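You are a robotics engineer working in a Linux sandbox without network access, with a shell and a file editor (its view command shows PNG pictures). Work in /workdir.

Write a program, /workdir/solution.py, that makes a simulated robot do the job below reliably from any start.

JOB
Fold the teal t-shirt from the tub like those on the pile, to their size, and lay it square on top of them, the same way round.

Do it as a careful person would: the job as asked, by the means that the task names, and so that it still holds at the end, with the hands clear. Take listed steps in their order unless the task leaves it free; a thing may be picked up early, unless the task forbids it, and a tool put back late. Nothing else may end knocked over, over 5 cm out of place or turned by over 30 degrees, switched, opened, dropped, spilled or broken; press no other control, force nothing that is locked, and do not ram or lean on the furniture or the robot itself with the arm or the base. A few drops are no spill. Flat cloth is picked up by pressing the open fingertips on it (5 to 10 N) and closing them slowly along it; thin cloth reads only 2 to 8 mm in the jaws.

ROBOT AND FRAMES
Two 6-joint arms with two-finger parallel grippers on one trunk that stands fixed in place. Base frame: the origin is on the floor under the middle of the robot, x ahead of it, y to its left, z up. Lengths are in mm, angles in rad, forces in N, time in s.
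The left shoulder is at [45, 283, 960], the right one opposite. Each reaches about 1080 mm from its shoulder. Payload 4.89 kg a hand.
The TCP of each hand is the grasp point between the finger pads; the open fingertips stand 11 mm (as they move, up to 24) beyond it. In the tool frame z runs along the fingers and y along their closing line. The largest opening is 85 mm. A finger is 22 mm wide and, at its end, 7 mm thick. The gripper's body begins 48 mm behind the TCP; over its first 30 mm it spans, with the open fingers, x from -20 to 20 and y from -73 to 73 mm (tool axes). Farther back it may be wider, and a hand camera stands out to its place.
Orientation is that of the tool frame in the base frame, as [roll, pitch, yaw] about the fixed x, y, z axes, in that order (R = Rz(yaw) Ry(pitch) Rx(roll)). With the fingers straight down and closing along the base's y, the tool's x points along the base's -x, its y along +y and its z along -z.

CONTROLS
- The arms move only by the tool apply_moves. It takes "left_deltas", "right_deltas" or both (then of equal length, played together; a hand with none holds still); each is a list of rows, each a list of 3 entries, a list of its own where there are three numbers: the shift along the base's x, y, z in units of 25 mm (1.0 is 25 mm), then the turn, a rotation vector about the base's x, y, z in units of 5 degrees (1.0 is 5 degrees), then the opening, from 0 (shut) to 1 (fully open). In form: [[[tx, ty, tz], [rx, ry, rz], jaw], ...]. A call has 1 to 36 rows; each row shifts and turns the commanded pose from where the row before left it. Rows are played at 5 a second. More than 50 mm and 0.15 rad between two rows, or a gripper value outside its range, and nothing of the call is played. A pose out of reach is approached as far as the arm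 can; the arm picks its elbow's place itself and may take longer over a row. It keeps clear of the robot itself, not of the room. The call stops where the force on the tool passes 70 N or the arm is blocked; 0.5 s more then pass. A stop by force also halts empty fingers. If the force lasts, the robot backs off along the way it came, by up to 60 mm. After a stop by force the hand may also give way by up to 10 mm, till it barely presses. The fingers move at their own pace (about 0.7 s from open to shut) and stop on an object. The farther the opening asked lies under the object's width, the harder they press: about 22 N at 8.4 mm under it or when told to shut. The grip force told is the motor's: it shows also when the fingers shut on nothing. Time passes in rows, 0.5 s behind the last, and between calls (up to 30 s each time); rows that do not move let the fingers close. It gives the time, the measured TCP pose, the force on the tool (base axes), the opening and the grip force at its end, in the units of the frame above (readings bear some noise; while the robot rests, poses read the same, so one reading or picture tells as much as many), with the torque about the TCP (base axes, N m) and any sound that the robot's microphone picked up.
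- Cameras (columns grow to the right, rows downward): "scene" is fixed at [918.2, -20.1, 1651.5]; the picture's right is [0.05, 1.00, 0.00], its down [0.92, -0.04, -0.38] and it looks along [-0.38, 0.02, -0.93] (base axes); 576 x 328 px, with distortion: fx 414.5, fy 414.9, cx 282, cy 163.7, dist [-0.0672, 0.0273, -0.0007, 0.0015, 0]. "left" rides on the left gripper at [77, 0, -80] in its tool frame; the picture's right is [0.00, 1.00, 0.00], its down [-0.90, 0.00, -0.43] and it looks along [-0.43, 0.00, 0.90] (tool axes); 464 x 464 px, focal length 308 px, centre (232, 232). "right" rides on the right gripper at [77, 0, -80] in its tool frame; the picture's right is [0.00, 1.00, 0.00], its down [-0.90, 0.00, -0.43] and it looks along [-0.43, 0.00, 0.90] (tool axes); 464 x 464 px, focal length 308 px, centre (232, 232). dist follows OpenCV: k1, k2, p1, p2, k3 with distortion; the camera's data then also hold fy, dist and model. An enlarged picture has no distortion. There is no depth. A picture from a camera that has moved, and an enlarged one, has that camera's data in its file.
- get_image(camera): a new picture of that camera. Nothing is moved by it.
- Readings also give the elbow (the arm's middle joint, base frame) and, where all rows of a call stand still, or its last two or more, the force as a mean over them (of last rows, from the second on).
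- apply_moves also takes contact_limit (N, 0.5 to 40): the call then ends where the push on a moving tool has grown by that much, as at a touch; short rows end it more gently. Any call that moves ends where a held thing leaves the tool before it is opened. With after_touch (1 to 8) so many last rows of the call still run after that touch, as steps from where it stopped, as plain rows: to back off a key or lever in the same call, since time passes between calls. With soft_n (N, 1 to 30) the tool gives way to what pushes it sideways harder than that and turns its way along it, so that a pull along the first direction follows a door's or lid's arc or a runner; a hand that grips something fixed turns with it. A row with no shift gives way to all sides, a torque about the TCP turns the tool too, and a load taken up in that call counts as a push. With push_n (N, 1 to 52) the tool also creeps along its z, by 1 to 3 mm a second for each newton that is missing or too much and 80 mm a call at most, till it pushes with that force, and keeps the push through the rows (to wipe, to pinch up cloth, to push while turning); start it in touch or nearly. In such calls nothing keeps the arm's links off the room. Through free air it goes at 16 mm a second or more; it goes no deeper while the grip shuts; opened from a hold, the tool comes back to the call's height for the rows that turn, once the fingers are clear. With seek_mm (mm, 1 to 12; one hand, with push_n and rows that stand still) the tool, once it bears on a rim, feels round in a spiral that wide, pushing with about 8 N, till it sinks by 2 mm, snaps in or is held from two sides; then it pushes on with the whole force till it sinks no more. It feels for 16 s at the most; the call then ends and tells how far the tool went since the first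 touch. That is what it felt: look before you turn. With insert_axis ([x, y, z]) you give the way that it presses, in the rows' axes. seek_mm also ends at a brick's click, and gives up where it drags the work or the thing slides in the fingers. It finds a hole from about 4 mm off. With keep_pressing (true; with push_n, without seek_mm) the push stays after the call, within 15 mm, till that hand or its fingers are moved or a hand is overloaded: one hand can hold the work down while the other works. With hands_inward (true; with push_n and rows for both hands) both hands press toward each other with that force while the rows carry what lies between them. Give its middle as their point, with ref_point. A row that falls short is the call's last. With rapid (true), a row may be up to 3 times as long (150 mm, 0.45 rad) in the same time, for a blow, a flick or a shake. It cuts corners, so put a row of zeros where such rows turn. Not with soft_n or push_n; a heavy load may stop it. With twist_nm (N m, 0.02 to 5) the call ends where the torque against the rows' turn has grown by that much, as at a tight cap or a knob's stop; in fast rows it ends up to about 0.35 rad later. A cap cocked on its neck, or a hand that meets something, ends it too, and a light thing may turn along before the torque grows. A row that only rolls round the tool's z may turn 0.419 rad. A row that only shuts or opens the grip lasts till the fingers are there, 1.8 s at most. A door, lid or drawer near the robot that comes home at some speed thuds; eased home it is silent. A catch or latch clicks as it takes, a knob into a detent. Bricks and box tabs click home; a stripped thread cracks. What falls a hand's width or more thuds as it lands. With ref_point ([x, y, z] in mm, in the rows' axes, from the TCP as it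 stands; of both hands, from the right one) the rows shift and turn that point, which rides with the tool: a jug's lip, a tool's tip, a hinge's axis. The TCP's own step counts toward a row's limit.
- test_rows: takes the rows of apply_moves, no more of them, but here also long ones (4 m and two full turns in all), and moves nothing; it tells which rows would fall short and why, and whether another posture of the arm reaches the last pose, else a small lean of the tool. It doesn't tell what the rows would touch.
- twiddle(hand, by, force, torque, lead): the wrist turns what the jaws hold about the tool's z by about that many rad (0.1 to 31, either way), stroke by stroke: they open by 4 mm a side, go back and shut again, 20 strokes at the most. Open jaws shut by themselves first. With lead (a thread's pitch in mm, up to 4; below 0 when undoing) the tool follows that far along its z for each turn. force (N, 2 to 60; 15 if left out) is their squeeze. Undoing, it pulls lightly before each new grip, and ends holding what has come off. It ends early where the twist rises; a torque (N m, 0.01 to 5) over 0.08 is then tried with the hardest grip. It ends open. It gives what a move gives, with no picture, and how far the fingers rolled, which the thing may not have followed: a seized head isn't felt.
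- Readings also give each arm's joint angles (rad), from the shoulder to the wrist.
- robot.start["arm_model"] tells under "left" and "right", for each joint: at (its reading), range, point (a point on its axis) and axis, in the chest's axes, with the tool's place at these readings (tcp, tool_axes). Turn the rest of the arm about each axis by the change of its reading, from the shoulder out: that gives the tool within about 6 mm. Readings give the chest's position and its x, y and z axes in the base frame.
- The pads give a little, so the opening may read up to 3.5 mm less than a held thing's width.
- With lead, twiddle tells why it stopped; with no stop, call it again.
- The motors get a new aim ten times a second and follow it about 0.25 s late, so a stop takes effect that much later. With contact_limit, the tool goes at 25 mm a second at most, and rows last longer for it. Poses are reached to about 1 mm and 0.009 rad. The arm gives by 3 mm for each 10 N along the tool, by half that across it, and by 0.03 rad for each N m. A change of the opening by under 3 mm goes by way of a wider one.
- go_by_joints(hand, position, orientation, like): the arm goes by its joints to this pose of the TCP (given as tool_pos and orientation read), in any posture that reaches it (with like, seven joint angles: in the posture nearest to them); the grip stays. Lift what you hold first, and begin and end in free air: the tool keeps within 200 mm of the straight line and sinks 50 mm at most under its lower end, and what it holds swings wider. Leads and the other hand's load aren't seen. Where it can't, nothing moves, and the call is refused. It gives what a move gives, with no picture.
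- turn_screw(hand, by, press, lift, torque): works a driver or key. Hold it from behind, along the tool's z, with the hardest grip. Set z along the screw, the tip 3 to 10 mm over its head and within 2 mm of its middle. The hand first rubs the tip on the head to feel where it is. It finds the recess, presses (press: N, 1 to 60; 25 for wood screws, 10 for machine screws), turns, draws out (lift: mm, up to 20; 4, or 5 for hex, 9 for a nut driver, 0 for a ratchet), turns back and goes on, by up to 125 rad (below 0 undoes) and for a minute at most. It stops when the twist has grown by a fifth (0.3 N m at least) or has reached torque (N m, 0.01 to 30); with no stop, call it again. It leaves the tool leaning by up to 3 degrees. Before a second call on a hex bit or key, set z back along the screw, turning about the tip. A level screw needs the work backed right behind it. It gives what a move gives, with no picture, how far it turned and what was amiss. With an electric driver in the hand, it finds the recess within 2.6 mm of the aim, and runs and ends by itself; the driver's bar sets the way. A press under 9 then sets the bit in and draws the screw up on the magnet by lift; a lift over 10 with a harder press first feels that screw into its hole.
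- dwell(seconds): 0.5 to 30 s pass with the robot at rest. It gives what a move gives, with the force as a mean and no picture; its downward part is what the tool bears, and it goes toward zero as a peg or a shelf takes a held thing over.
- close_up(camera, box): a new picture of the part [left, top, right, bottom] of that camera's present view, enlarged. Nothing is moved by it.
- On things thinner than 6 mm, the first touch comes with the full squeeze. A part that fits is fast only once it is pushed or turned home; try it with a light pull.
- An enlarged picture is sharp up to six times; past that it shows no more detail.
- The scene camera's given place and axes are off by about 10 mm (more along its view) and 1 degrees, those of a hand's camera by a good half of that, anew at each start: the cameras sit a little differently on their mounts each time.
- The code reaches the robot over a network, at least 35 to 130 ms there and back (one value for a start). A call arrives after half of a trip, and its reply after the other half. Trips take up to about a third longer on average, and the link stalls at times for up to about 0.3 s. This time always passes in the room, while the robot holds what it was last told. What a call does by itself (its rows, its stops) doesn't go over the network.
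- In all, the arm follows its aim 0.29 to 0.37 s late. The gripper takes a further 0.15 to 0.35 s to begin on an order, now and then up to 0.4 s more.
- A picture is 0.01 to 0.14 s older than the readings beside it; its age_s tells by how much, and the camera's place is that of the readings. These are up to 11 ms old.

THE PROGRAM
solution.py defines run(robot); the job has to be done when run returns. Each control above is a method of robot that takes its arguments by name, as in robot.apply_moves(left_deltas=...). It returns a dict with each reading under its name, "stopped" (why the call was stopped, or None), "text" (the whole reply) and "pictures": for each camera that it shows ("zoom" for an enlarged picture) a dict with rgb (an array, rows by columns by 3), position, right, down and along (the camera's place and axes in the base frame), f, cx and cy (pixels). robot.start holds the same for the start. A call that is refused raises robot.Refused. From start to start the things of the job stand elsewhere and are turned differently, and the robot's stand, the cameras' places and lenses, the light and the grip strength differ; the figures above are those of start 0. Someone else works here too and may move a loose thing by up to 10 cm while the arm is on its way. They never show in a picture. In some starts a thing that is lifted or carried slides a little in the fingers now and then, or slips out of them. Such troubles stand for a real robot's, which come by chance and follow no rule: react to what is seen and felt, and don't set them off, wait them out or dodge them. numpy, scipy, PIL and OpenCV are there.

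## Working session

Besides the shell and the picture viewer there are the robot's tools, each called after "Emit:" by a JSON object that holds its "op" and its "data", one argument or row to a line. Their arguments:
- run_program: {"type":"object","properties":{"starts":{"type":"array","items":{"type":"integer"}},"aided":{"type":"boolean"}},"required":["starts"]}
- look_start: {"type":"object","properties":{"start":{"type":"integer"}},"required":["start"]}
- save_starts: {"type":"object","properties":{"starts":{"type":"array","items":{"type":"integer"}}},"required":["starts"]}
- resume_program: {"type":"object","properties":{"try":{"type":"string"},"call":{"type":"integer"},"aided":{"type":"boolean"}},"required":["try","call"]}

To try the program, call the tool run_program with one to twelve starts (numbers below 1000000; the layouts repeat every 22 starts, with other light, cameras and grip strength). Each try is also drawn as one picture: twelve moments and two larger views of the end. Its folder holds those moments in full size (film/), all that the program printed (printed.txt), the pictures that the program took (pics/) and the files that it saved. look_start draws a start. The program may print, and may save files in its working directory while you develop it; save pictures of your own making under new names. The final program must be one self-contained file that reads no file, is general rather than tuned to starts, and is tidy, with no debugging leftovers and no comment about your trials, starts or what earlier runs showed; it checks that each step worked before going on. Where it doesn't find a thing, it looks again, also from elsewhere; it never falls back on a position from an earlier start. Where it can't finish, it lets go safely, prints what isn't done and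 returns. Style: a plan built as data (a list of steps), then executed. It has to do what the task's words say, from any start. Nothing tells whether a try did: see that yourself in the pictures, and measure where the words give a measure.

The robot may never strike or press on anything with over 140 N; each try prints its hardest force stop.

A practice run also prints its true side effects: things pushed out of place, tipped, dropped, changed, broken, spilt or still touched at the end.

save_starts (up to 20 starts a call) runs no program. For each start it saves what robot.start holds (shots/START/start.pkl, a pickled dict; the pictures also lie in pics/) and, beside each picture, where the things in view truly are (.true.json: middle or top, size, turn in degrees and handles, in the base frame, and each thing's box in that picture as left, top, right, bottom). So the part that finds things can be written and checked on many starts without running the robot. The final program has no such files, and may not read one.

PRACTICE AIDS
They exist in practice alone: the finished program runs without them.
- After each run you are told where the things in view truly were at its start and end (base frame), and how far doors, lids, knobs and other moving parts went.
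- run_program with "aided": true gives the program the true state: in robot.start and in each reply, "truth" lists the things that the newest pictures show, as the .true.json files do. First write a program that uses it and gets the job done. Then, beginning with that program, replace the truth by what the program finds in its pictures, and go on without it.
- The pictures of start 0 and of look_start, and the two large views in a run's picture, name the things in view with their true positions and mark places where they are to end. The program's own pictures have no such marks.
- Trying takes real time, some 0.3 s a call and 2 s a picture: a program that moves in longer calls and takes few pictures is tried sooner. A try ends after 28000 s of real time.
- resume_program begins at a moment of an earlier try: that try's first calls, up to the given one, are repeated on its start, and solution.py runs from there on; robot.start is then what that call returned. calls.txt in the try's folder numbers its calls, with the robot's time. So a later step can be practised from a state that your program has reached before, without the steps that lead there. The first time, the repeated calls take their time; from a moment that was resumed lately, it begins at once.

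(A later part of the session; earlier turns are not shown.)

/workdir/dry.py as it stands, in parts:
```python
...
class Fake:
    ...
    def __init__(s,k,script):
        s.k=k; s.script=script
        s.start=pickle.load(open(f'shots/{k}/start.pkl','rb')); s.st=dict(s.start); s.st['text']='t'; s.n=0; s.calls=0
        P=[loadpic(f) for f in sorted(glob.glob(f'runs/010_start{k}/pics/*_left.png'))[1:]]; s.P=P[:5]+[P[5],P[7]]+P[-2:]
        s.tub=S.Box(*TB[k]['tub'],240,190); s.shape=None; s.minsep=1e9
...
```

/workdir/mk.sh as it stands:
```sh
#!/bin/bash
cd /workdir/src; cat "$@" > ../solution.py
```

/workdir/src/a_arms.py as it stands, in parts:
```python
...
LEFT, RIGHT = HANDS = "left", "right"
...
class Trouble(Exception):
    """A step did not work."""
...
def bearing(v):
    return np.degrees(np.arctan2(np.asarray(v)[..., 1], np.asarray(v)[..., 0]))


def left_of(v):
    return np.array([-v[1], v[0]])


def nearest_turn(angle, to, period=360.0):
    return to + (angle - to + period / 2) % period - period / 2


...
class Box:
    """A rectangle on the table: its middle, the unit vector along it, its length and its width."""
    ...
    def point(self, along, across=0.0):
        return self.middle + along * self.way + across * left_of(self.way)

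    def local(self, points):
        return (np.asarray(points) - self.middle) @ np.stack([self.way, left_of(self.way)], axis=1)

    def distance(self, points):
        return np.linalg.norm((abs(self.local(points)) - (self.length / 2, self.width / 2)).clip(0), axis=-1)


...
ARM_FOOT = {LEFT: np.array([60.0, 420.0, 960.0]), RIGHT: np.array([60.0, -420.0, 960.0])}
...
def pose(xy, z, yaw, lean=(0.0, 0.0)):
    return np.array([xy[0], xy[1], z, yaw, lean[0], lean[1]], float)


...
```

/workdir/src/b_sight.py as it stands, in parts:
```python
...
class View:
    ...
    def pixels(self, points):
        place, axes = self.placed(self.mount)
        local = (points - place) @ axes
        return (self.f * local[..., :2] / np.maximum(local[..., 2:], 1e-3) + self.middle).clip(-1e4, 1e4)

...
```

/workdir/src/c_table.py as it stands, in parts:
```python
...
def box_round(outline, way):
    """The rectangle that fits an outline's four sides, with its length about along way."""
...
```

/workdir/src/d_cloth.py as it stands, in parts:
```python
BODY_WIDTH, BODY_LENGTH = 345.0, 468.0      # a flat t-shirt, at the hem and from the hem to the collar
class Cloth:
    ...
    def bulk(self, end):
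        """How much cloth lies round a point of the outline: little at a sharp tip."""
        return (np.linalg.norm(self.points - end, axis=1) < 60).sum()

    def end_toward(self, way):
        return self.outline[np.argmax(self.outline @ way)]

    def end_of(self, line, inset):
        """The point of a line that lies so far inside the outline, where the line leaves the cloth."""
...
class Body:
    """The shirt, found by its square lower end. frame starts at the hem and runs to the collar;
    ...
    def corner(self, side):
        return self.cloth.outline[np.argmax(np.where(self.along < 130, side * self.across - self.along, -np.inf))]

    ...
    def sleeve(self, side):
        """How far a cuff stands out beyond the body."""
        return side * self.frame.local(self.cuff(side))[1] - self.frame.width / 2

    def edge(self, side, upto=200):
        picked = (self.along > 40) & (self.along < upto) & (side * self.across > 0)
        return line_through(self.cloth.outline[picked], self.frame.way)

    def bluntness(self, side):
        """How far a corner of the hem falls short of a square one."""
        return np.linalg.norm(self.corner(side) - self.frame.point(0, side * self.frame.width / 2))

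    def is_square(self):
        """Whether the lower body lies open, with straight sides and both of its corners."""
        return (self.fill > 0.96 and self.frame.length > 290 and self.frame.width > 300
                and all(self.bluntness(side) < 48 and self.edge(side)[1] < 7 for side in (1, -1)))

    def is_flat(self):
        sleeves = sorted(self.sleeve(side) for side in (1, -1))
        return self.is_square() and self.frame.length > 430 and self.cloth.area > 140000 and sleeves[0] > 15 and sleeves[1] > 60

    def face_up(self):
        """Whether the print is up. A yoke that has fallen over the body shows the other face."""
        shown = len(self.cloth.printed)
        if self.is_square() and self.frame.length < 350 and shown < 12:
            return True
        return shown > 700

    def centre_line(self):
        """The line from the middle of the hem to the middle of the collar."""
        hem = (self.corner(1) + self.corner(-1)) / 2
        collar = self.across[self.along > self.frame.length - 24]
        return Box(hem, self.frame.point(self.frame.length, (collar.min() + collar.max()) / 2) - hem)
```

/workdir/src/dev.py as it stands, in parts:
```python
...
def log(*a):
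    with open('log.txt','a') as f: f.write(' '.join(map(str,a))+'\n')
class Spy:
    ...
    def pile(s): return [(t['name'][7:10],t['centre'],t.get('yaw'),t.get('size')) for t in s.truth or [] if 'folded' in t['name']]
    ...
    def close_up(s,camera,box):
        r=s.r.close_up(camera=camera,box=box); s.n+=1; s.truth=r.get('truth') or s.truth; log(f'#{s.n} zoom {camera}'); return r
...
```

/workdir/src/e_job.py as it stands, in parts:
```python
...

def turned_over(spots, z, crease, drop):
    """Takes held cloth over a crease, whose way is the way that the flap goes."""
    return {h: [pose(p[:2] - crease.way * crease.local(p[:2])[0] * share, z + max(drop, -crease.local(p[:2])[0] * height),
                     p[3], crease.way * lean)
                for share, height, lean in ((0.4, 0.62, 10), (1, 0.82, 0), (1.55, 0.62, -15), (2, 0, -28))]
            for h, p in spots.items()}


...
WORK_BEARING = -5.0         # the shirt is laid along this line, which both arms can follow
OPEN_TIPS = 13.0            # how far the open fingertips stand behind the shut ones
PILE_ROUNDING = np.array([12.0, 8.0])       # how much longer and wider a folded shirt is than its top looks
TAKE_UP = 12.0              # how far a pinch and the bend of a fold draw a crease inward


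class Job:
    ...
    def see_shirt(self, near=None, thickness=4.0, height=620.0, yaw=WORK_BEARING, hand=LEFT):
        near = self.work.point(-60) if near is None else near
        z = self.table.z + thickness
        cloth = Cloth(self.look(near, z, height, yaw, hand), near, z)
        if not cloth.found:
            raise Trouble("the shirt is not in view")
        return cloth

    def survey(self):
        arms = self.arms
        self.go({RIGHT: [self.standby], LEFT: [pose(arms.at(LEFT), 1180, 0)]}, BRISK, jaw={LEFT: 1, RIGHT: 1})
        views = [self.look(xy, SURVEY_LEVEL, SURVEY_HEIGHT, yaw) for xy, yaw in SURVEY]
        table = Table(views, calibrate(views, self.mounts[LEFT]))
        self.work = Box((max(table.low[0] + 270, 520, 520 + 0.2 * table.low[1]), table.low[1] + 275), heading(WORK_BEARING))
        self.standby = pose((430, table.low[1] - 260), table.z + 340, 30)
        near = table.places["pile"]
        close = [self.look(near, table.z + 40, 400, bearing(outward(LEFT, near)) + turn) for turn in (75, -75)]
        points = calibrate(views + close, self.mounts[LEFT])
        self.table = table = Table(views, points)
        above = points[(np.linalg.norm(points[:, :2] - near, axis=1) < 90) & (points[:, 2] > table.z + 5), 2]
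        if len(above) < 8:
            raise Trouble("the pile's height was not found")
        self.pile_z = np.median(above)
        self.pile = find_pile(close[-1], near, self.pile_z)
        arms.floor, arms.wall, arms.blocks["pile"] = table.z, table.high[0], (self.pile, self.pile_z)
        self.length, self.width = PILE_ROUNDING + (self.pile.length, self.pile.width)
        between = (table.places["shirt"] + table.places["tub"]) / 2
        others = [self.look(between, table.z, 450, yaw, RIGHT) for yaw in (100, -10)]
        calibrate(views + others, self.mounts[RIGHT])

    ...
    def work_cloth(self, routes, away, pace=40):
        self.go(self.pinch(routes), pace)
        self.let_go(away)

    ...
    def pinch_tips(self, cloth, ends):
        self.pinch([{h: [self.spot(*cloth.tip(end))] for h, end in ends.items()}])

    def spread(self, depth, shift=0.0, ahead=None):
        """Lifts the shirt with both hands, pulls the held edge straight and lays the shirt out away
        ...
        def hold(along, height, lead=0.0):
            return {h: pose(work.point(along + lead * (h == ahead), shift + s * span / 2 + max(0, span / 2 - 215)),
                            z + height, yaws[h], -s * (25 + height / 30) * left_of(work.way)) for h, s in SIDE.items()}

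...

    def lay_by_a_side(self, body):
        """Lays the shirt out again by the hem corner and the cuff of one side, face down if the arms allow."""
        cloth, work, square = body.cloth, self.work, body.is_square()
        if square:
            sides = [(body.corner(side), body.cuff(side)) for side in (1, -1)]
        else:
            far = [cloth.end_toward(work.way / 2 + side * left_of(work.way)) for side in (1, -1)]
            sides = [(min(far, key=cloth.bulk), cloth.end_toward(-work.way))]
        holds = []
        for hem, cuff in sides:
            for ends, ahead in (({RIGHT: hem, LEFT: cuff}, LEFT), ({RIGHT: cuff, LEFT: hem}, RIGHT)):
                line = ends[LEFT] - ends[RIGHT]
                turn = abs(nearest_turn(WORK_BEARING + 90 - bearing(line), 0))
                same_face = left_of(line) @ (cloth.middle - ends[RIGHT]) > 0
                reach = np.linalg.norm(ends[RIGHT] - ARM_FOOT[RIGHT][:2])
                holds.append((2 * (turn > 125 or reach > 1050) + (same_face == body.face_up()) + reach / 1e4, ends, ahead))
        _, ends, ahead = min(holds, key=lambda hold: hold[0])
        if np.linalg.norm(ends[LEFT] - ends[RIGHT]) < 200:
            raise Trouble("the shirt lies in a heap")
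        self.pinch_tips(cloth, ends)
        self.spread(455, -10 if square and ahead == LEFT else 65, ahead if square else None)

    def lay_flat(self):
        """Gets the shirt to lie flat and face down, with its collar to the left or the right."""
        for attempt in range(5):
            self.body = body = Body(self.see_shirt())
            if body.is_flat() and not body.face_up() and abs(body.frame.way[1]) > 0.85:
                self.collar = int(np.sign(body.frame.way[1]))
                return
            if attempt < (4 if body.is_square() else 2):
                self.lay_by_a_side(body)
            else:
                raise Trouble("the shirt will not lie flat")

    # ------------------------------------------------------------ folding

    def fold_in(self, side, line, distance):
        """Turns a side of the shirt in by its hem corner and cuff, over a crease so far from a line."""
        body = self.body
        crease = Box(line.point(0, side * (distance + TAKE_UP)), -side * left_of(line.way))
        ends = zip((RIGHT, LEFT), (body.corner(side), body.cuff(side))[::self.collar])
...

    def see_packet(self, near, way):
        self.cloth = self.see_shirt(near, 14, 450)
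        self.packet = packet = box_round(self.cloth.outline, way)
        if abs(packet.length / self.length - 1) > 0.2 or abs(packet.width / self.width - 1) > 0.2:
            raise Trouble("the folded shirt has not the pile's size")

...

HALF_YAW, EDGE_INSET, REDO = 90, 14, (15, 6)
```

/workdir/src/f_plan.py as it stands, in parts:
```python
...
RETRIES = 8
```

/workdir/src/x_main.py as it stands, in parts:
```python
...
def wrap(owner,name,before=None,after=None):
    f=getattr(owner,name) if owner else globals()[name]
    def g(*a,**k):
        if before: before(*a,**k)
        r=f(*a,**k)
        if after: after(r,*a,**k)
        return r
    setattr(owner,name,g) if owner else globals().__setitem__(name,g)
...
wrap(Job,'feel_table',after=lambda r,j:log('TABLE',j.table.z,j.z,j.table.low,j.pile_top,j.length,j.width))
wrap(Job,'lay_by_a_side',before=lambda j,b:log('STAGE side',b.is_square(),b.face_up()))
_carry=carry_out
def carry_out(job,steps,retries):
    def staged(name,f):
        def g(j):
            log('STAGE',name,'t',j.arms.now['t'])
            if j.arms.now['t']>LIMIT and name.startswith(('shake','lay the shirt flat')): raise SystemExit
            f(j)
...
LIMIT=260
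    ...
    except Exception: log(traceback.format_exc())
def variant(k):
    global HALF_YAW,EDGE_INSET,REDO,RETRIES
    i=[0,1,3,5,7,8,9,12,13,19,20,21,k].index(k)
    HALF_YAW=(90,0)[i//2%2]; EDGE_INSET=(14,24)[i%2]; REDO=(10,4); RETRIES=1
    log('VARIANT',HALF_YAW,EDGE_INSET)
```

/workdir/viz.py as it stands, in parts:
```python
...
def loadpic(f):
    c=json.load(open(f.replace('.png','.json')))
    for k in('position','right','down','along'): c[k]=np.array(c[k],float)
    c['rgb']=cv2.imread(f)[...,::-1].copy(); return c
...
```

```bash
cd /workdir; for k in 3 9 8 7 0 1 19; do echo "=== $k"; awk '/STAGE lay the shirt flat/{f=1} /STAGE fold the far|STAGE shake/{if(f)exit} f' runs/019_start$k/log.txt | grep -B2 -A0 -E '^BODY|push_n' | grep -E 'BODY|push_n|n=[0-9]+ l=.* w=8' | cut -c1-230; done
```

```text
=== 3
#54 t=131.8 real=1141 n=10 l=[488,79,1273] F=[-1,0,0] w=84.7 r=[429,-459,1102] F=[2,1,1] w=34.4  ([[671,-177,742],[686,4,754],[724,356,741],[385,7,741],[486,270,742]],773,0.62)
BODY fill 0.80 [408,175] way -9.0 334x370 A 110 blunt [92, 4] stray [15, 25] slv [56, 117] print 1195
#58 t=145.0 real=1257 n=7 push_n l=[395,27,766] F=[0,-1,7] w=4.2 r=[678,-161,764] F=[-1,-1,7] w=3.2  ([[680,-174,741],[686,4,754],[715,362,741],[381,24,740],[479,260,742]],776,0.6)
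#63 t=161.4 real=1435 n=10 l=[486,77,1272] F=[-1,0,0] w=85.3 r=[432,-461,1103] F=[0,0,0] w=33.8  ([[834,-29,750],[582,-33,742],[313,196,748],[751,278,763],[532,348,742]],775,0.73)
BODY fill 0.80 [422,317] way -39.0 540x352 A 130 blunt [97, 2] stray [16, 13] slv [19, 12] print 0
#67 t=170.2 real=1496 n=7 push_n l=[812,-22,767] F=[-2,-2,8] w=4.2 r=[332,184,768] F=[1,2,6] w=3.7  ([[831,-33,753],[582,-33,742],[306,191,744],[750,279,764],[527,347,742]],775,0.71)
#72 t=187.3 real=1692 n=10 l=[489,76,1275] F=[0,0,0] w=85.3 r=[429,-461,1103] F=[-1,1,0] w=34.7  ([[778,464,773],[596,234,741],[727,-94,759],[471,310,751],[541,41,742]],773,0.58)
BODY fill 0.86 [589,346] way -72.0 468x301 A 98 blunt [17, 32] stray [16, 119] slv [-48, -14] print 0
=== 9
#54 t=126.0 real=1099 n=10 l=[577,334,1273] F=[1,0,0] w=84.9 r=[430,-205,1102] F=[0,0,0] w=34.4  ([[772,83,746],[814,277,750],[798,612,751],[500,260,748],[593,527,742]],785,0.61)
BODY fill 0.80 [515,427] way -6.0 319x366 A 108 blunt [96, 9] stray [17, 27] slv [47, 132] print 1170
#58 t=134.4 real=1154 n=7 push_n l=[506,276,766] F=[0,0,6] w=3.8 r=[772,101,764] F=[-1,0,6] w=3.5  ([[776,81,743],[814,276,750],[831,636,753],[492,272,746],[589,518,742]],781,0.6)
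#63 t=151.3 real=1376 n=11 l=[575,332,1274] F=[0,-1,0] w=85.2 r=[430,-205,1102] F=[-1,1,-1] w=33.9  ([[817,201,774],[649,231,742],[391,442,741],[843,532,783],[620,599,742]],786,0.69)
BODY fill 0.81 [499,563] way -39.0 511x349 A 123 blunt [100, 5] stray [18, 12] slv [32, -7] print 0
#67 t=160.8 real=1457 n=7 push_n l=[851,206,767] F=[-2,0,7] w=4.1 r=[403,434,767] F=[-1,-2,8] w=3.8  ([[846,193,749],[649,231,742],[397,433,744],[843,532,783],[620,599,742]],786,0.67)
#72 t=177.3 real=1643 n=8 l=[577,334,1274] F=[0,0,0] w=85.3 r=[430,-204,1102] F=[-1,0,0] w=34.7  ([[864,727,758],[666,514,742],[813,156,747],[531,581,747],[597,311,742]],766,0.67)
BODY fill 0.84 [671,627] way -72.0 494x347 A 112 blunt [34, 31] stray [15, 57] slv [-71, -10] print 0
=== 8
#54 t=128.5 real=1054 n=10 l=[517,430,1279] F=[0,-1,0] w=85.1 r=[430,-109,1109] F=[-1,0,1] w=33.9  ([[700,178,752],[528,417,749],[741,712,755],[412,363,744],[523,623,742]],776,0.65)
BODY fill 0.81 [601,689] way -87.0 517x315 A 116 blunt [18, 99] stray [3, 12] slv [-60, 54] print 562
#58 t=138.3 real=1129 n=7 push_n l=[751,698,768] F=[0,-1,6] w=4.4 r=[420,388,768] F=[2,-1,7] w=3.0  ([[701,176,752],[529,419,750],[762,711,752],[411,381,741],[517,618,742]],772,0.64)
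#63 t=154.7 real=1322 n=8 l=[517,427,1277] F=[0,0,1] w=85.0 r=[430,-111,1109] F=[0,0,0] w=34.1  ([[443,388,742],[504,714,743],[779,748,754],[755,257,742],[690,496,746]],772,0.69)
BODY fill 1.00 [471,551] way -12.0 357x341 A 117 blunt [7, 8] stray [1, 1] slv [15, 69] print 32
#67 t=169.3 real=1441 n=7 push_n l=[758,260,764] F=[0,0,6] w=3.5 r=[456,393,766] F=[0,1,7] w=3.7  ([[443,385,748],[502,706,751],[779,748,754],[759,254,746],[690,496,746]],776,0.66)
#72 t=186.7 real=1657 n=8 l=[517,427,1279] F=[0,0,1] w=85.6 r=[430,-111,1108] F=[-1,0,0] w=34.3  ([[741,249,763],[566,241,742],[366,532,743],[816,543,758],[611,651,742]],775,0.78)
BODY fill 0.98 [628,244] way 90.0 424x320 A 143 blunt [31, 18] stray [1, 1] slv [106, 56] print 0
#76 t=198.7 real=1774 n=7 push_n l=[818,564,771] F=[0,0,8] w=5.9 r=[762,248,768] F=[-1,-1,9] w=4.4  ([[759,252,741],[567,241,742],[369,534,742],[808,557,748],[618,652,742]],778,0.77)
#81 t=216.0 real=1974 n=8 l=[516,428,1277] F=[0,0,0] w=85.1 r=[430,-109,1108] F=[-1,0,0] w=34.3  ([[738,202,749],[557,214,742],[338,490,750],[837,561,759],[584,623,742]],780,0.84)
BODY fill 0.98 [618,204] way 90.0 440x316 A 152 blunt [34, 18] stray [2, 1] slv [126, 72] print 0
=== 7
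#54 t=125.5 real=913 n=8 l=[579,434,1276] F=[-1,1,1] w=85.3 r=[432,-108,1107] F=[0,0,0] w=33.5  ([[706,219,751],[525,439,748],[798,706,753],[754,188,752],[680,454,746]],778,0.45)
BODY fill 0.88 [616,306] way 33.0 386x352 A 80 blunt [6, 50] stray [1, 30] slv [64, -131] print 34
#58 t=138.2 real=997 n=7 push_n l=[804,698,764] F=[0,0,6] w=3.9 r=[526,440,766] F=[0,-1,8] w=3.9  ([[694,219,751],[529,442,755],[805,705,755],[743,187,752],[679,456,746]],778,0.45)
#63 t=155.4 real=1145 n=8 l=[576,431,1274] F=[0,1,0] w=85.5 r=[432,-108,1104] F=[0,0,0] w=34.4  ([[529,272,742],[830,265,746],[910,637,766],[405,621,757],[670,703,743]],777,0.89)
BODY fill 0.99 [660,269] way 90.0 452x336 A 161 blunt [22, 0] stray [3, 1] slv [98, 100] print 1441
#67 t=163.4 real=1203 n=7 push_n l=[411,623,766] F=[-1,-1,8] w=4.0 r=[528,281,767] F=[0,-2,7] w=4.3  ([[527,280,751],[828,263,742],[910,637,766],[400,626,758],[666,702,744]],777,0.86)
#72 t=180.5 real=1393 n=8 l=[580,434,1277] F=[0,-1,0] w=85.0 r=[431,-104,1104] F=[0,0,0] w=33.7  ([[805,202,762],[582,162,742],[403,461,741],[866,578,770],[638,621,744]],775,0.81)
BODY fill 0.93 [715,179] way 99.0 459x298 A 150 blunt [17, 22] stray [8, 2] slv [118, 86] print 1
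=== 0
#54 t=120.5 real=960 n=8 l=[486,186,1277] F=[-1,-1,1] w=85.1 r=[429,-354,1109] F=[-1,0,0] w=33.9  ([[668,-19,747],[459,204,748],[712,444,753],[666,-56,752],[593,212,746]],773,0.42)
BODY fill 0.83 [551,73] way 36.0 367x351 A 73 blunt [7, 21] stray [65, 7] slv [41, -144] print 82
#58 t=129.7 real=1027 n=7 push_n l=[713,446,764] F=[-1,0,6] w=4.6 r=[471,209,766] F=[-1,-2,8] w=3.3  ([[661,-19,745],[463,210,750],[711,444,751],[652,-54,753],[587,212,748]],774,0.41)
#63 t=145.7 real=1199 n=10 l=[484,182,1275] F=[0,0,0] w=84.9 r=[432,-355,1109] F=[0,1,-1] w=34.6  ([[427,24,742],[744,36,757],[773,376,775],[321,397,746],[569,331,742]],782,0.78)
BODY fill 1.00 [582,35] way 90.0 392x336 A 140 blunt [16, 4] stray [1, 1] slv [100, 54] print 1429
#67 t=158.9 real=1295 n=7 push_n l=[336,388,768] F=[0,0,6] w=3.8 r=[437,38,766] F=[1,1,7] w=4.1  ([[430,29,747],[736,35,756],[770,377,776],[318,395,750],[567,330,742]],783,0.75)
#72 t=175.3 real=1471 n=8 l=[490,183,1273] F=[0,1,0] w=85.3 r=[430,-358,1106] F=[0,0,0] w=33.5  ([[756,-66,756],[493,-69,743],[327,218,749],[777,335,767],[549,378,745]],775,0.85)
BODY fill 0.98 [592,-57] way 87.0 452x342 A 155 blunt [48, 4] stray [6, 1] slv [121, 10] print 14
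#76 t=183.8 real=1528 n=7 push_n l=[784,318,764] F=[1,0,6] w=4.5 r=[759,-54,766] F=[-1,-1,8] w=3.5  ([[762,-57,757],[497,-71,743],[327,218,749],[797,329,751],[549,378,745]],775,0.84)
#81 t=200.2 real=1697 n=10 l=[486,183,1276] F=[0,0,1] w=85.3 r=[430,-354,1105] F=[0,0,0] w=34.4  ([[741,-51,751],[452,-40,742],[309,248,748],[820,335,748],[544,395,743]],767,0.91)
BODY fill 1.00 [583,-45] way 93.0 451x342 A 165 blunt [18, 14] stray [2, 1] slv [99, 89] print 1
=== 1
#54 t=121.3 real=994 n=10 l=[488,132,1277] F=[0,0,0] w=85.1 r=[430,-404,1104] F=[-2,0,0] w=34.5  ([[600,-78,753],[446,149,744],[713,413,751],[667,-114,755],[596,158,746]],781,0.46)
BODY fill 0.90 [522,12] way 30.0 383x347 A 82 blunt [14, 39] stray [1, 33] slv [81, -119] print 7
#58 t=129.8 real=1045 n=7 push_n l=[719,404,764] F=[-1,0,7] w=3.8 r=[463,152,767] F=[1,0,5] w=2.5  ([[585,-76,753],[445,154,741],[720,410,750],[658,-113,752],[590,158,749]],780,0.46)
#63 t=146.0 real=1200 n=10 l=[487,132,1277] F=[-1,0,0] w=84.9 r=[430,-406,1104] F=[0,0,0] w=34.2  ([[442,-43,767],[736,21,769],[744,365,760],[318,319,750],[577,302,742]],779,0.76)
BODY fill 1.00 [590,-19] way 96.0 401x339 A 138 blunt [19, 10] stray [2, 1] slv [70, 61] print 1352
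#67 t=159.4 real=1320 n=7 push_n l=[334,310,767] F=[0,-2,7] w=3.9 r=[443,-32,766] F=[-2,1,11] w=3.2  ([[439,-41,762],[725,14,768],[741,361,762],[316,316,749],[574,303,742]],779,0.75)
#72 t=176.1 real=1494 n=10 l=[488,132,1275] F=[0,-1,0] w=85.0 r=[429,-404,1104] F=[-1,0,0] w=33.8  ([[776,-99,745],[466,-111,742],[298,201,747],[790,297,763],[546,334,742]],769,0.91)
BODY fill 1.00 [611,-110] way 96.0 458x338 A 163 blunt [17, 2] stray [1, 1] slv [111, 62] print 0
=== 19
#54 t=125.5 real=1057 n=10 l=[488,-19,1278] F=[-1,0,-1] w=85.3 r=[430,-555,1108] F=[0,1,0] w=34.0  ([[646,-218,762],[472,-30,742],[707,257,747],[663,-266,757],[599,4,748]],780,0.4)
BODY fill 0.82 [561,-143] way 39.0 381x324 A 68 blunt [15, 8] stray [67, 11] slv [54, -192] print 77
#58 t=142.1 real=1264 n=7 push_n l=[708,237,768] F=[0,-1,7] w=3.5 r=[490,-25,766] F=[1,-1,7] w=3.1  ([[643,-214,760],[473,-24,745],[718,247,740],[659,-260,759],[594,8,752]],781,0.39)
#63 t=158.9 real=1475 n=8 l=[488,-18,1280] F=[1,0,0] w=85.3 r=[430,-552,1106] F=[-1,0,-1] w=34.4  ([[410,-152,755],[719,-163,744],[730,211,759],[322,168,747],[585,279,743]],783,0.88)
BODY fill 1.00 [572,-168] way 87.0 463x331 A 154 blunt [16, 10] stray [3, 2] slv [107, 21] print 1119
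#67 t=171.6 real=1595 n=7 push_n l=[333,169,766] F=[0,-2,7] w=3.3 r=[417,-137,767] F=[0,1,5] w=2.6  ([[404,-152,742],[716,-165,744],[728,211,759],[326,170,750],[582,279,742]],783,0.86)
#72 t=189.4 real=1762 n=9 l=[487,-18,1277] F=[1,0,1] w=85.2 r=[431,-554,1106] F=[0,0,0] w=33.8  ([[713,-256,749],[486,-248,742],[320,41,746],[775,126,765],[544,174,742]],771,0.82)
BODY fill 1.00 [592,-257] way 90.0 448x316 A 149 blunt [29, 6] stray [6, 2] slv [120, 42] print 0
```

```bash
cd /workdir; cp -r src src_019; mkdir -p keep; for k in 0 7 9 19; do cp -r runs/020_start$k keep/; done
python3 - <<'E'
import re
p='src/e_job.py'; s=open(p).read()
s=s.replace('''PILE_ROUNDING = np.array([12.0, 8.0])       # how much longer and wider a folded shirt is than its top looks
TAKE_UP = 12.0              # how far a pinch and the bend of a fold draw a crease inward
''','''TAKE_UP = 12.0              # how far a pinch and the bend of a fold draw a crease inward
HEM_TUCK = 18.0             # the hem is turned in so much further than the chest, or its flaps spring open
''')
s=s.replace("self.length, self.width = PILE_ROUNDING + (self.pile.length, self.pile.width)","self.length, self.width = self.pile.length + 9, self.pile.width")
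s=s.replace('''def turned_over(spots, z, crease, drop):
    """Takes held cloth over a crease, whose way is the way that the flap goes."""
    return {h: [pose(p[:2] - crease.way * crease.local(p[:2])[0] * share, z + max(drop, -crease.local(p[:2])[0] * height),
                     p[3], crease.way * lean)
                for share, height, lean in ((0.4, 0.62, 10), (1, 0.82, 0), (1.55, 0.62, -15), (2, 0, -28))]
            for h, p in spots.items()}
''','''def turned_over(spot, way, radius, z, drop, lean=28):
    """Takes held cloth along way over a crease that lies radius ahead."""
    return [pose(spot[:2] + way * radius * share, z + max(drop, radius * height), spot[3], way * lean * tilt)
            for share, height, tilt in ((0.4, 0.62, 0.35), (1, 0.82, 0), (1.55, 0.62, -0.55), (2, 0, -1))]
''')
a=s.index("    def lay_by_a_side"); b=s.index("    def see_packet")
s=s[:a]+'''    def lay_by_a_side(self, body):
        """Lays the shirt out again by the hem corner and the cuff of one side, face down if the arms
        allow. Where no sides can be told, it goes by the nearest tip and the corner farthest from it."""
        cloth, work, known = body.cloth, self.work, body.is_known()
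        if known:
            sides = [(body.corner(side), body.cuff(side), body.sleeve(side) < 30) for side in (1, -1)]
        else:
            tip = cloth.end_toward(-work.way)
            far = [cloth.end_toward(work.way / 2 + side * left_of(work.way)) for side in (1, -1)]
            sides = [(max(far, key=lambda end: np.linalg.norm(end - tip) - cloth.bulk(end) / 3), tip, False)]
        holds = []
        for hem, cuff, hidden in sides:
            for ends, ahead in (({RIGHT: hem, LEFT: cuff}, LEFT), ({RIGHT: cuff, LEFT: hem}, RIGHT)):
                line = ends[LEFT] - ends[RIGHT]
                turn = abs(nearest_turn(WORK_BEARING + 90 - bearing(line), 0))
                same_face = left_of(line) @ (cloth.middle - ends[RIGHT]) > 0
                reach = np.linalg.norm(ends[RIGHT] - ARM_FOOT[RIGHT][:2])
                holds.append((2 * (turn > 125 or reach > 1050) + (same_face == body.face_up()) + hidden / 2 + reach / 1e4, ends, ahead))
        _, ends, ahead = min(holds, key=lambda hold: hold[0])
        span = np.linalg.norm(ends[LEFT] - ends[RIGHT])
        if span < 200:
            raise Trouble("the shirt lies in a heap")
        self.pinch_tips(cloth, ends)
        if span > 440 and not known:
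            self.spread(380)
        else:
            self.spread(455, -10 if known and ahead == LEFT else 65, ahead if known else None)

    def lay_flat(self):
        """Gets the shirt to lie flat and face down, with its collar to the left or the right."""
        for attempt in range(6):
            self.body = body = Body(self.see_shirt())
            if body.is_flat() and not body.face_up() and abs(body.frame.way[1]) > 0.85:
                self.collar = int(np.sign(body.frame.way[1]))
                return
            if attempt >= (5 if body.is_known() else 3):
                break
            self.lay_by_a_side(body)
        raise Trouble("the shirt will not lie flat")

    # ------------------------------------------------------------ folding

    def fold_in(self, side):
        """Turns a side of the shirt in toward its centre line, by the hem corner and the cuff."""
        body, line, route = self.body, self.line, {}
        inward = -side * left_of(line.way)
        for hand, end, tuck in zip((RIGHT, LEFT)[::self.collar], (body.corner(side), body.cuff(side)), (HEM_TUCK, 0)):
            xy, yaw = body.cloth.tip(end)
            radius = max(40, side * line.local(xy)[1] - self.width / 2 - TAKE_UP + tuck)
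            first, last, drop = 15, 28, 18
            if tuck and FOLD == 1:
                yaw, first, drop = bearing(line.way), 0, 12
            if tuck and FOLD == 2:
                yaw, first, last, drop = bearing(inward), 30, 50, 14
            spot = self.spot(xy, yaw, first * inward)
            route[hand] = [spot] + turned_over(spot, inward, radius, self.z, drop, last)
        self.work_cloth([route], (30, 55, 40)[FOLD] * inward, 32)
        self.cloth = self.see_shirt(thickness=6)
        self.body = Body(self.cloth, [line.way])

    def fold_far_side(self):
        self.line = line = self.body.centre_line()
        near = self.collar
        before = line.local(self.body.edge(near)[0].middle)[1]
        self.fold_in(-near)
        self.line = Box(line.point(0, line.local(self.body.edge(near)[0].middle)[1] - before), line.way)
        if self.body.edge(-near, 380)[1] > 22 or abs(self.body.frame.width - (BODY_WIDTH + self.width) / 2) > 60:
            raise Trouble("the far side did not fold straight")

    def fold_near_side(self):
        self.fold_in(self.collar)
        self.strip = strip = box_round(self.cloth.outline, np.array([0.0, 1.0]))
        if abs(strip.width / self.width - 1) > 0.25 or strip.distance(self.cloth.outline).max() > 60:
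            raise Trouble("the near side did not fold straight")

    def fold_in_half(self):
        """Draws the strip taut by its right end and lays that end on the other."""
        cloth, strip, way = self.cloth, self.strip, self.strip.way
        along, across = strip.local(cloth.outline).T
        left_end = strip.point(along.max())[1]
        pull = left_end - max(self.table.low[1] + 265, min(left_end - 70, 330)) + max(0, BODY_LENGTH - np.ptp(along))
        flap = BODY_LENGTH - self.length if self.collar == 1 else self.length
        crease = along.min() + flap - TAKE_UP / 2
        sides = [side * (side * across[along < along.min() + 70]).max() - side * 24 for side in (1, -1)]
        corners = [self.spot(cloth.end_of(Box(strip.point(0, side), -way), 18), bearing(way) + HALF_YAW) for side in sides]
        paths = []
        for spot in corners:
            drawn = pose(spot[:2] - pull * way, self.z + 30, spot[3], 20 * way)
            paths.append([spot, drawn] + turned_over(drawn, way, crease - strip.local(spot[:2])[0], self.z, 26))
        self.work_cloth([dict(zip(hands, paths)) for hands in (HANDS, HANDS[::-1])], 30 * way, 36)
        self.see_packet(strip.point(crease - pull + self.length / 2), way)

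'''+s[b:]
s=s.replace("> 0.2 or abs(packet.width / self.width - 1) > 0.2:","> 0.3 or abs(packet.width / self.width - 1) > 0.3:")
s=s.replace("HALF_YAW, EDGE_INSET, REDO = 90, 14, (15, 6)","HALF_YAW, EDGE_INSET, REDO, FOLD = 90, 22, (15, 6), 0")
open(p,'w').write(s)

p='src/d_cloth.py'; s=open(p).read()
s=s.replace('''    def is_flat(self):''','''    def is_known(self):
        """Whether the outline is near enough to a shirt's to tell its corners and cuffs."""
        return self.is_square() or (self.fill > 0.9 and self.frame.length > 290 and self.frame.width > 280
                                    and all(self.bluntness(side) < 60 and self.sleeve(side) > 0 for side in (1, -1)))

    def is_flat(self):''')
open(p,'w').write(s)

p='src/x_main.py'; s=open(p).read()
s=s.replace("b.is_square(),b.face_up()))","b.is_square(),b.is_known(),b.face_up()))")
s=s.replace("_carry=carry_out",'''def keepview(r,j,*a,**k): j.view=r
wrap(Job,'look',after=keepview)
def zoom(j,xy,half=90):
    if not hasattr(j.robot.r,'close_up'): return
    u,v=np.clip(j.view.pixels(np.r_[xy,j.z+10]),half,464-half).astype(int).tolist(); j.robot.close_up('left',[u-half,v-half,u+half,v+half])
def profile(c,line,at):
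    al,ac=line.local(c.outline).T
    return ' '.join(f"{a}:{ac[abs(al-a)<4].min():.0f}/{ac[abs(al-a)<4].max():.0f}" for a in at if (abs(al-a)<4).any())
def after_fold(r,j,side):
    log('PROFILE',side,profile(j.cloth,j.line,(15,60,120,180,240,300,360,410))); zoom(j,j.line.point(235),125)
wrap(Job,'fold_in',before=lambda j,side:log('FLAT',profile(j.body.cloth,j.line,(15,60,120,180,240,300,360,410))),after=after_fold)
def after_packet(r,j,*a):
    log('PACKET',profile(j.cloth,j.packet,(-100,-70,-35,0,35,70,100))); zoom(j,j.packet.middle,120)
wrap(Job,'see_packet',after=after_packet)
wrap(Job,'see_top',after=lambda r,j:(log('TOPPROFILE',profile(r[0],r[1],(-100,-70,-35,0,35,70,100))),zoom(j,r[1].middle,125)))
_carry=carry_out''')
s=s.replace("if j.arms.now['t']>LIMIT and name.startswith(('shake','lay the shirt flat')): raise SystemExit","if name.startswith('shake') and j.arms.now['t']>100: raise SystemExit")
s=s[:s.index("def variant")]+'''def variant(k):
    global HALF_YAW,EDGE_INSET,REDO,RETRIES,FOLD
    i=[0,1,3,5,7,8,9,12,13,19,20,21,k].index(k)
    HALF_YAW=(90,0)[i//3%2]; FOLD=i%3; REDO=(12,5); RETRIES=1
    log('VARIANT',HALF_YAW,FOLD)
'''
open(p,'w').write(s)

s=open('dry.py').read()
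s=s.replace("""P=[loadpic(f) for f in sorted(glob.glob(f'runs/010_start{k}/pics/*_left.png'))[1:]]; s.P=P[:5]+[P[5],P[7]]+P[-2:]""","""s.P=[loadpic(f) for f in sorted(glob.glob(f'keep/020_start{k}/pics/*.png')) if '000_' not in f][:9]""")
open('dry.py','w').write(s)
E
./mk.sh a_arms.py b_sight.py c_table.py d_cloth.py e_job.py f_plan.py dev.py x_main.py; time python3 dry.py 0 7 19 107 109 119
```

```text
0 call 12 feel the table ['feel_table', 'carry_out', 'carry_out'] {('left', 'low')} [535. 380. 751.] [ 430. -355. 1103.]
0 PRINT The shirt lies folded on the pile.
0 t 264.2 pics 25 cpu 4
7 call 12 feel the table ['feel_table', 'carry_out', 'carry_out'] {('left', 'low')} [625. 630. 751.] [ 430. -105. 1102.]
7 PRINT The shirt lies folded on the pile.
7 t 263.9 pics 25 cpu 4
19 call 12 feel the table ['feel_table', 'carry_out', 'carry_out'] {('left', 'low')} [535. 180. 751.] [ 430. -555. 1113.]
19 PRINT The shirt lies folded on the pile.
19 t 269.1 pics 25 cpu 4
7 call 12 feel the table ['feel_table', 'carry_out', 'carry_out'] {('left', 'low')} [625. 630. 751.] [ 430. -105. 1102.]
7 call 46 side True True ['spread', 'lay_by_a_side'] {('table', 5)} [840. 650. 776.] [832. 293. 769.]
7 call 47 side True True ['let_go', 'spread', 'lay_by_a_side'] {('table', 5)} [840. 650. 892.] [832. 293. 884.]
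107 PRINT The shirt lies folded on the pile.
107 t 267.1 pics 25 cpu 4
9 call 12 feel the table ['feel_table', 'carry_out', 'carry_out'] {('left', 'low')} [625. 545. 751.] [ 430. -205. 1107.]
109 PRINT The shirt lies folded on the pile.
109 t 259.5 pics 25 cpu 4
19 call 12 feel the table ['feel_table', 'carry_out', 'carry_out'] {('left', 'low')} [535. 180. 751.] [ 430. -555. 1113.]
119 PRINT The shirt lies folded on the pile.
119 t 270.1 pics 25 cpu 4
real	0m25.213s
user	0m27.475s
sys	0m0.625s
```

Emit:
{"op": "run_program", "data": {
  "starts": [0,1,3,5,7,8,9,12,13,19,20,21],
  "aided": true
}}

```text
start 0: the program ran to its end; ended at 362 s after 139 calls; force stops 0; side effects: none; picture: runs/021_start0/film.png
truly, at the start (base frame, mm): teal t-shirt middle [806.0, 35.0, 777.0], its own corners (two of the hem, then the upper outer ends) [[820.0, -47.0, 742.0], [780.0, 31.0, 741.0], [896.0, 85.0, 741.0], [750.0, -40.0, 742.0]], the middle of its top edge [847.0, 134.0, 742.0], 16% lying open; washing tub middle [479.0, 142.0, 775.0], turned 24.0 degrees
truly, at the end (base frame, mm): teal t-shirt middle [465.0, 835.0, 793.0], its own corners (two of the hem, then the upper outer ends) [[573.0, 884.0, 786.0], [562.0, 722.0, 765.0], [491.0, 899.0, 798.0], [532.0, 782.0, 794.0]], the middle of its top edge [585.0, 813.0, 783.0], 28% lying open; washing tub middle [485.0, 131.0, 775.0], turned 24.0 degrees

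start 1: the program ran to its end; ended at 325 s after 122 calls; force stops 0; side effects: none; picture: runs/021_start1/film.png
truly, at the start (base frame, mm): teal t-shirt middle [772.0, 19.0, 777.0], its own corners (two of the hem, then the upper outer ends) [[745.0, -59.0, 742.0], [747.0, 28.0, 741.0], [875.0, 20.0, 741.0], [687.0, -21.0, 742.0]], the middle of its top edge [855.0, 87.0, 742.0], 16% lying open; washing tub middle [442.0, 89.0, 775.0], turned 10.0 degrees
truly, at the end (base frame, mm): teal t-shirt middle [470.0, 854.0, 796.0], its own corners (two of the hem, then the upper outer ends) [[516.0, 945.0, 787.0], [543.0, 865.0, 784.0], [468.0, 920.0, 795.0], [563.0, 847.0, 797.0]], the middle of its top edge [594.0, 876.0, 759.0], 27% lying open; washing tub middle [447.0, 78.0, 775.0], turned 10.0 degrees

start 3: the program ran to its end; ended at 362 s after 139 calls; force stops 0; side effects: none; picture: runs/021_start3/film.png
truly, at the start (base frame, mm): teal t-shirt middle [660.0, -15.0, 777.0], its own corners (two of the hem, then the upper outer ends) [[635.0, -94.0, 741.0], [635.0, -6.0, 741.0], [763.0, -12.0, 741.0], [575.0, -56.0, 742.0]], the middle of its top edge [741.0, 54.0, 742.0], 16% lying open; washing tub middle [415.0, 16.0, 775.0], turned 7.0 degrees
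truly, at the end (base frame, mm): teal t-shirt middle [445.0, 784.0, 796.0], its own corners (two of the hem, then the upper outer ends) [[513.0, 871.0, 783.0], [553.0, 773.0, 785.0], [477.0, 829.0, 795.0], [518.0, 779.0, 812.0]], the middle of its top edge [563.0, 811.0, 778.0], 28% lying open; washing tub middle [423.0, 7.0, 775.0], turned 9.0 degrees

start 5: the program ran to its end; ended at 359 s after 140 calls; force stops 0; side effects: ts pile was pushed out of place; picture: runs/021_start5/film.png
truly, at the start (base frame, mm): teal t-shirt middle [775.0, 190.0, 777.0], its own corners (two of the hem, then the upper outer ends) [[735.0, 118.0, 742.0], [753.0, 204.0, 741.0], [877.0, 173.0, 741.0], [684.0, 167.0, 742.0]], the middle of its top edge [869.0, 242.0, 742.0], 16% lying open; washing tub middle [487.0, 320.0, 775.0], turned 17.0 degrees
truly, at the end (base frame, mm): teal t-shirt middle [436.0, 767.0, 790.0], its own corners (two of the hem, then the upper outer ends) [[551.0, 770.0, 759.0], [378.0, 620.0, 757.0], [509.0, 731.0, 782.0], [472.0, 702.0, 806.0]], the middle of its top edge [550.0, 757.0, 771.0], 31% lying open; folded red t-shirt middle [404.0, 736.0, 771.0], turned -119.0 degrees; folded yellow t-shirt middle [411.0, 733.0, 750.0], turned -121.0 degrees; washing tub middle [487.0, 310.0, 775.0], turned 18.0 degrees

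start 7: the program ran to its end; ended at 395 s after 137 calls; force stops 0; side effects: none; picture: runs/021_start7/film.png
truly, at the start (base frame, mm): teal t-shirt middle [866.0, 281.0, 777.0], its own corners (two of the hem, then the upper outer ends) [[836.0, 204.0, 742.0], [842.0, 291.0, 741.0], [969.0, 276.0, 741.0], [779.0, 246.0, 742.0]], the middle of its top edge [952.0, 344.0, 742.0], 16% lying open; washing tub middle [527.0, 326.0, 775.0], turned -27.0 degrees
truly, at the end (base frame, mm): teal t-shirt middle [507.0, 1175.0, 789.0], its own corners (two of the hem, then the upper outer ends) [[583.0, 1249.0, 741.0], [637.0, 1123.0, 791.0], [522.0, 1223.0, 790.0], [581.0, 1138.0, 807.0]], the middle of its top edge [592.0, 1252.0, 793.0], 27% lying open

start 8: the program ran to its end; ended at 234 s after 91 calls; force stops 0; side effects: ts tub was pushed out of place; picture: runs/021_start8/film.png
truly, at the start (base frame, mm): teal t-shirt middle [702.0, 300.0, 777.0], its own corners (two of the hem, then the upper outer ends) [[685.0, 219.0, 742.0], [677.0, 307.0, 741.0], [805.0, 313.0, 741.0], [622.0, 252.0, 742.0]], the middle of its top edge [777.0, 376.0, 743.0], 16% lying open; washing tub middle [412.0, 339.0, 775.0], turned -22.0 degrees
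truly, at the end (base frame, mm): teal t-shirt middle [601.0, 418.0, 751.0], its own corners (two of the hem, then the upper outer ends) [[699.0, 216.0, 751.0], [570.0, 209.0, 753.0], [622.0, 525.0, 784.0], [557.0, 535.0, 758.0]], the middle of its top edge [556.0, 630.0, 742.0], 38% lying open

start 9: the program ran to its end; ended at 196 s after 82 calls; force stops 1, the hardest at 70 N; side effects: ts tub was pushed out of place; picture: runs/021_start9/film.png
truly, at the start (base frame, mm): teal t-shirt middle [869.0, 190.0, 777.0], its own corners (two of the hem, then the upper outer ends) [[890.0, 110.0, 741.0], [843.0, 184.0, 741.0], [954.0, 248.0, 741.0], [819.0, 110.0, 742.0]], the middle of its top edge [901.0, 292.0, 742.0], 16% lying open; washing tub middle [590.0, 314.0, 775.0], turned 17.0 degrees
truly, at the end (base frame, mm): teal t-shirt middle [631.0, 338.0, 748.0], its own corners (two of the hem, then the upper outer ends) [[701.0, 115.0, 755.0], [544.0, 102.0, 761.0], [405.0, 434.0, 744.0], [617.0, 439.0, 768.0]], the middle of its top edge [648.0, 549.0, 742.0], 61% lying open

start 12: the program ran to its end; ended at 209 s after 82 calls; force stops 0; side effects: ts tub was pushed out of place; picture: runs/021_start12/film.png
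truly, at the start (base frame, mm): teal t-shirt middle [703.0, 311.0, 777.0], its own corners (two of the hem, then the upper outer ends) [[693.0, 228.0, 741.0], [677.0, 314.0, 741.0], [803.0, 333.0, 741.0], [628.0, 254.0, 742.0]], the middle of its top edge [770.0, 394.0, 742.0], 16% lying open; washing tub middle [486.0, 401.0, 775.0], turned 0.0 degrees
truly, at the end (base frame, mm): teal t-shirt middle [609.0, 447.0, 748.0], its own corners (two of the hem, then the upper outer ends) [[699.0, 206.0, 767.0], [644.0, 214.0, 756.0], [661.0, 574.0, 768.0], [547.0, 548.0, 752.0]], the middle of its top edge [596.0, 663.0, 742.0], 43% lying open

start 13: the program ran to its end; ended at 349 s after 131 calls; force stops 0; side effects: none; picture: runs/021_start13/film.png
truly, at the start (base frame, mm): teal t-shirt middle [796.0, 66.0, 777.0], its own corners (two of the hem, then the upper outer ends) [[783.0, -16.0, 741.0], [770.0, 71.0, 741.0], [897.0, 84.0, 741.0], [719.0, 13.0, 742.0]], the middle of its top edge [866.0, 146.0, 742.0], 16% lying open; washing tub middle [574.0, 138.0, 775.0], turned 30.0 degrees
truly, at the end (base frame, mm): teal t-shirt middle [558.0, 861.0, 797.0], its own corners (two of the hem, then the upper outer ends) [[613.0, 924.0, 783.0], [636.0, 840.0, 797.0], [560.0, 910.0, 800.0], [634.0, 859.0, 803.0]], the middle of its top edge [692.0, 876.0, 775.0], 27% lying open; washing tub middle [579.0, 132.0, 775.0], turned 30.0 degrees

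start 19: the program ran to its end; ended at 368 s after 140 calls; force stops 0; side effects: none; picture: runs/021_start19/film.png
truly, at the start (base frame, mm): teal t-shirt middle [737.0, -187.0, 777.0], its own corners (two of the hem, then the upper outer ends) [[734.0, -270.0, 741.0], [711.0, -185.0, 741.0], [835.0, -156.0, 741.0], [667.0, -250.0, 742.0]], the middle of its top edge [796.0, -98.0, 742.0], 16% lying open; washing tub middle [375.0, -73.0, 775.0], turned -36.0 degrees
truly, at the end (base frame, mm): teal t-shirt middle [388.0, 695.0, 796.0], its own corners (two of the hem, then the upper outer ends) [[474.0, 757.0, 780.0], [427.0, 599.0, 786.0], [417.0, 706.0, 790.0], [413.0, 684.0, 810.0]], the middle of its top edge [506.0, 672.0, 779.0], 27% lying open; washing tub middle [386.0, -61.0, 775.0], turned -36.0 degrees

start 20: the program ran to its end; ended at 314 s after 122 calls; force stops 0; side effects: none; picture: runs/021_start20/film.png
truly, at the start (base frame, mm): teal t-shirt middle [784.0, -93.0, 777.0], its own corners (two of the hem, then the upper outer ends) [[779.0, -176.0, 741.0], [757.0, -90.0, 741.0], [882.0, -64.0, 741.0], [712.0, -154.0, 742.0]], the middle of its top edge [845.0, -5.0, 742.0], 16% lying open; washing tub middle [423.0, 6.0, 775.0], turned -19.0 degrees
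truly, at the end (base frame, mm): teal t-shirt middle [444.0, 764.0, 795.0], its own corners (two of the hem, then the upper outer ends) [[528.0, 883.0, 766.0], [537.0, 689.0, 789.0], [480.0, 841.0, 799.0], [498.0, 728.0, 808.0]], the middle of its top edge [561.0, 806.0, 770.0], 27% lying open; washing tub middle [420.0, 16.0, 775.0], turned -19.0 degrees

start 21: the program ran to its end; ended at 146 s after 64 calls; force stops 0; side effects: ts tub was pushed out of place; picture: runs/021_start21/film.png
truly, at the start (base frame, mm): teal t-shirt middle [832.0, 106.0, 777.0], its own corners (two of the hem, then the upper outer ends) [[850.0, 25.0, 742.0], [806.0, 100.0, 741.0], [919.0, 160.0, 741.0], [780.0, 27.0, 742.0]], the middle of its top edge [867.0, 206.0, 742.0], 16% lying open; washing tub middle [575.0, 216.0, 775.0], turned -10.0 degrees
truly, at the end (base frame, mm): teal t-shirt middle [582.0, 486.0, 755.0], its own corners (two of the hem, then the upper outer ends) [[347.0, 576.0, 743.0], [482.0, 565.0, 771.0], [858.0, 500.0, 753.0], [468.0, 526.0, 741.0]], the middle of its top edge [611.0, 537.0, 752.0], 33% lying open; washing tub middle [1007.0, 548.0, 775.0], turned -90.0 degrees; blue straining cloth middle [991.0, 832.0, 755.0], its own corners [[960.0, 908.0, 741.0], [1060.0, 875.0, 744.0], [1066.0, 703.0, 741.0], [900.0, 858.0, 741.0]], 30% lying open
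```

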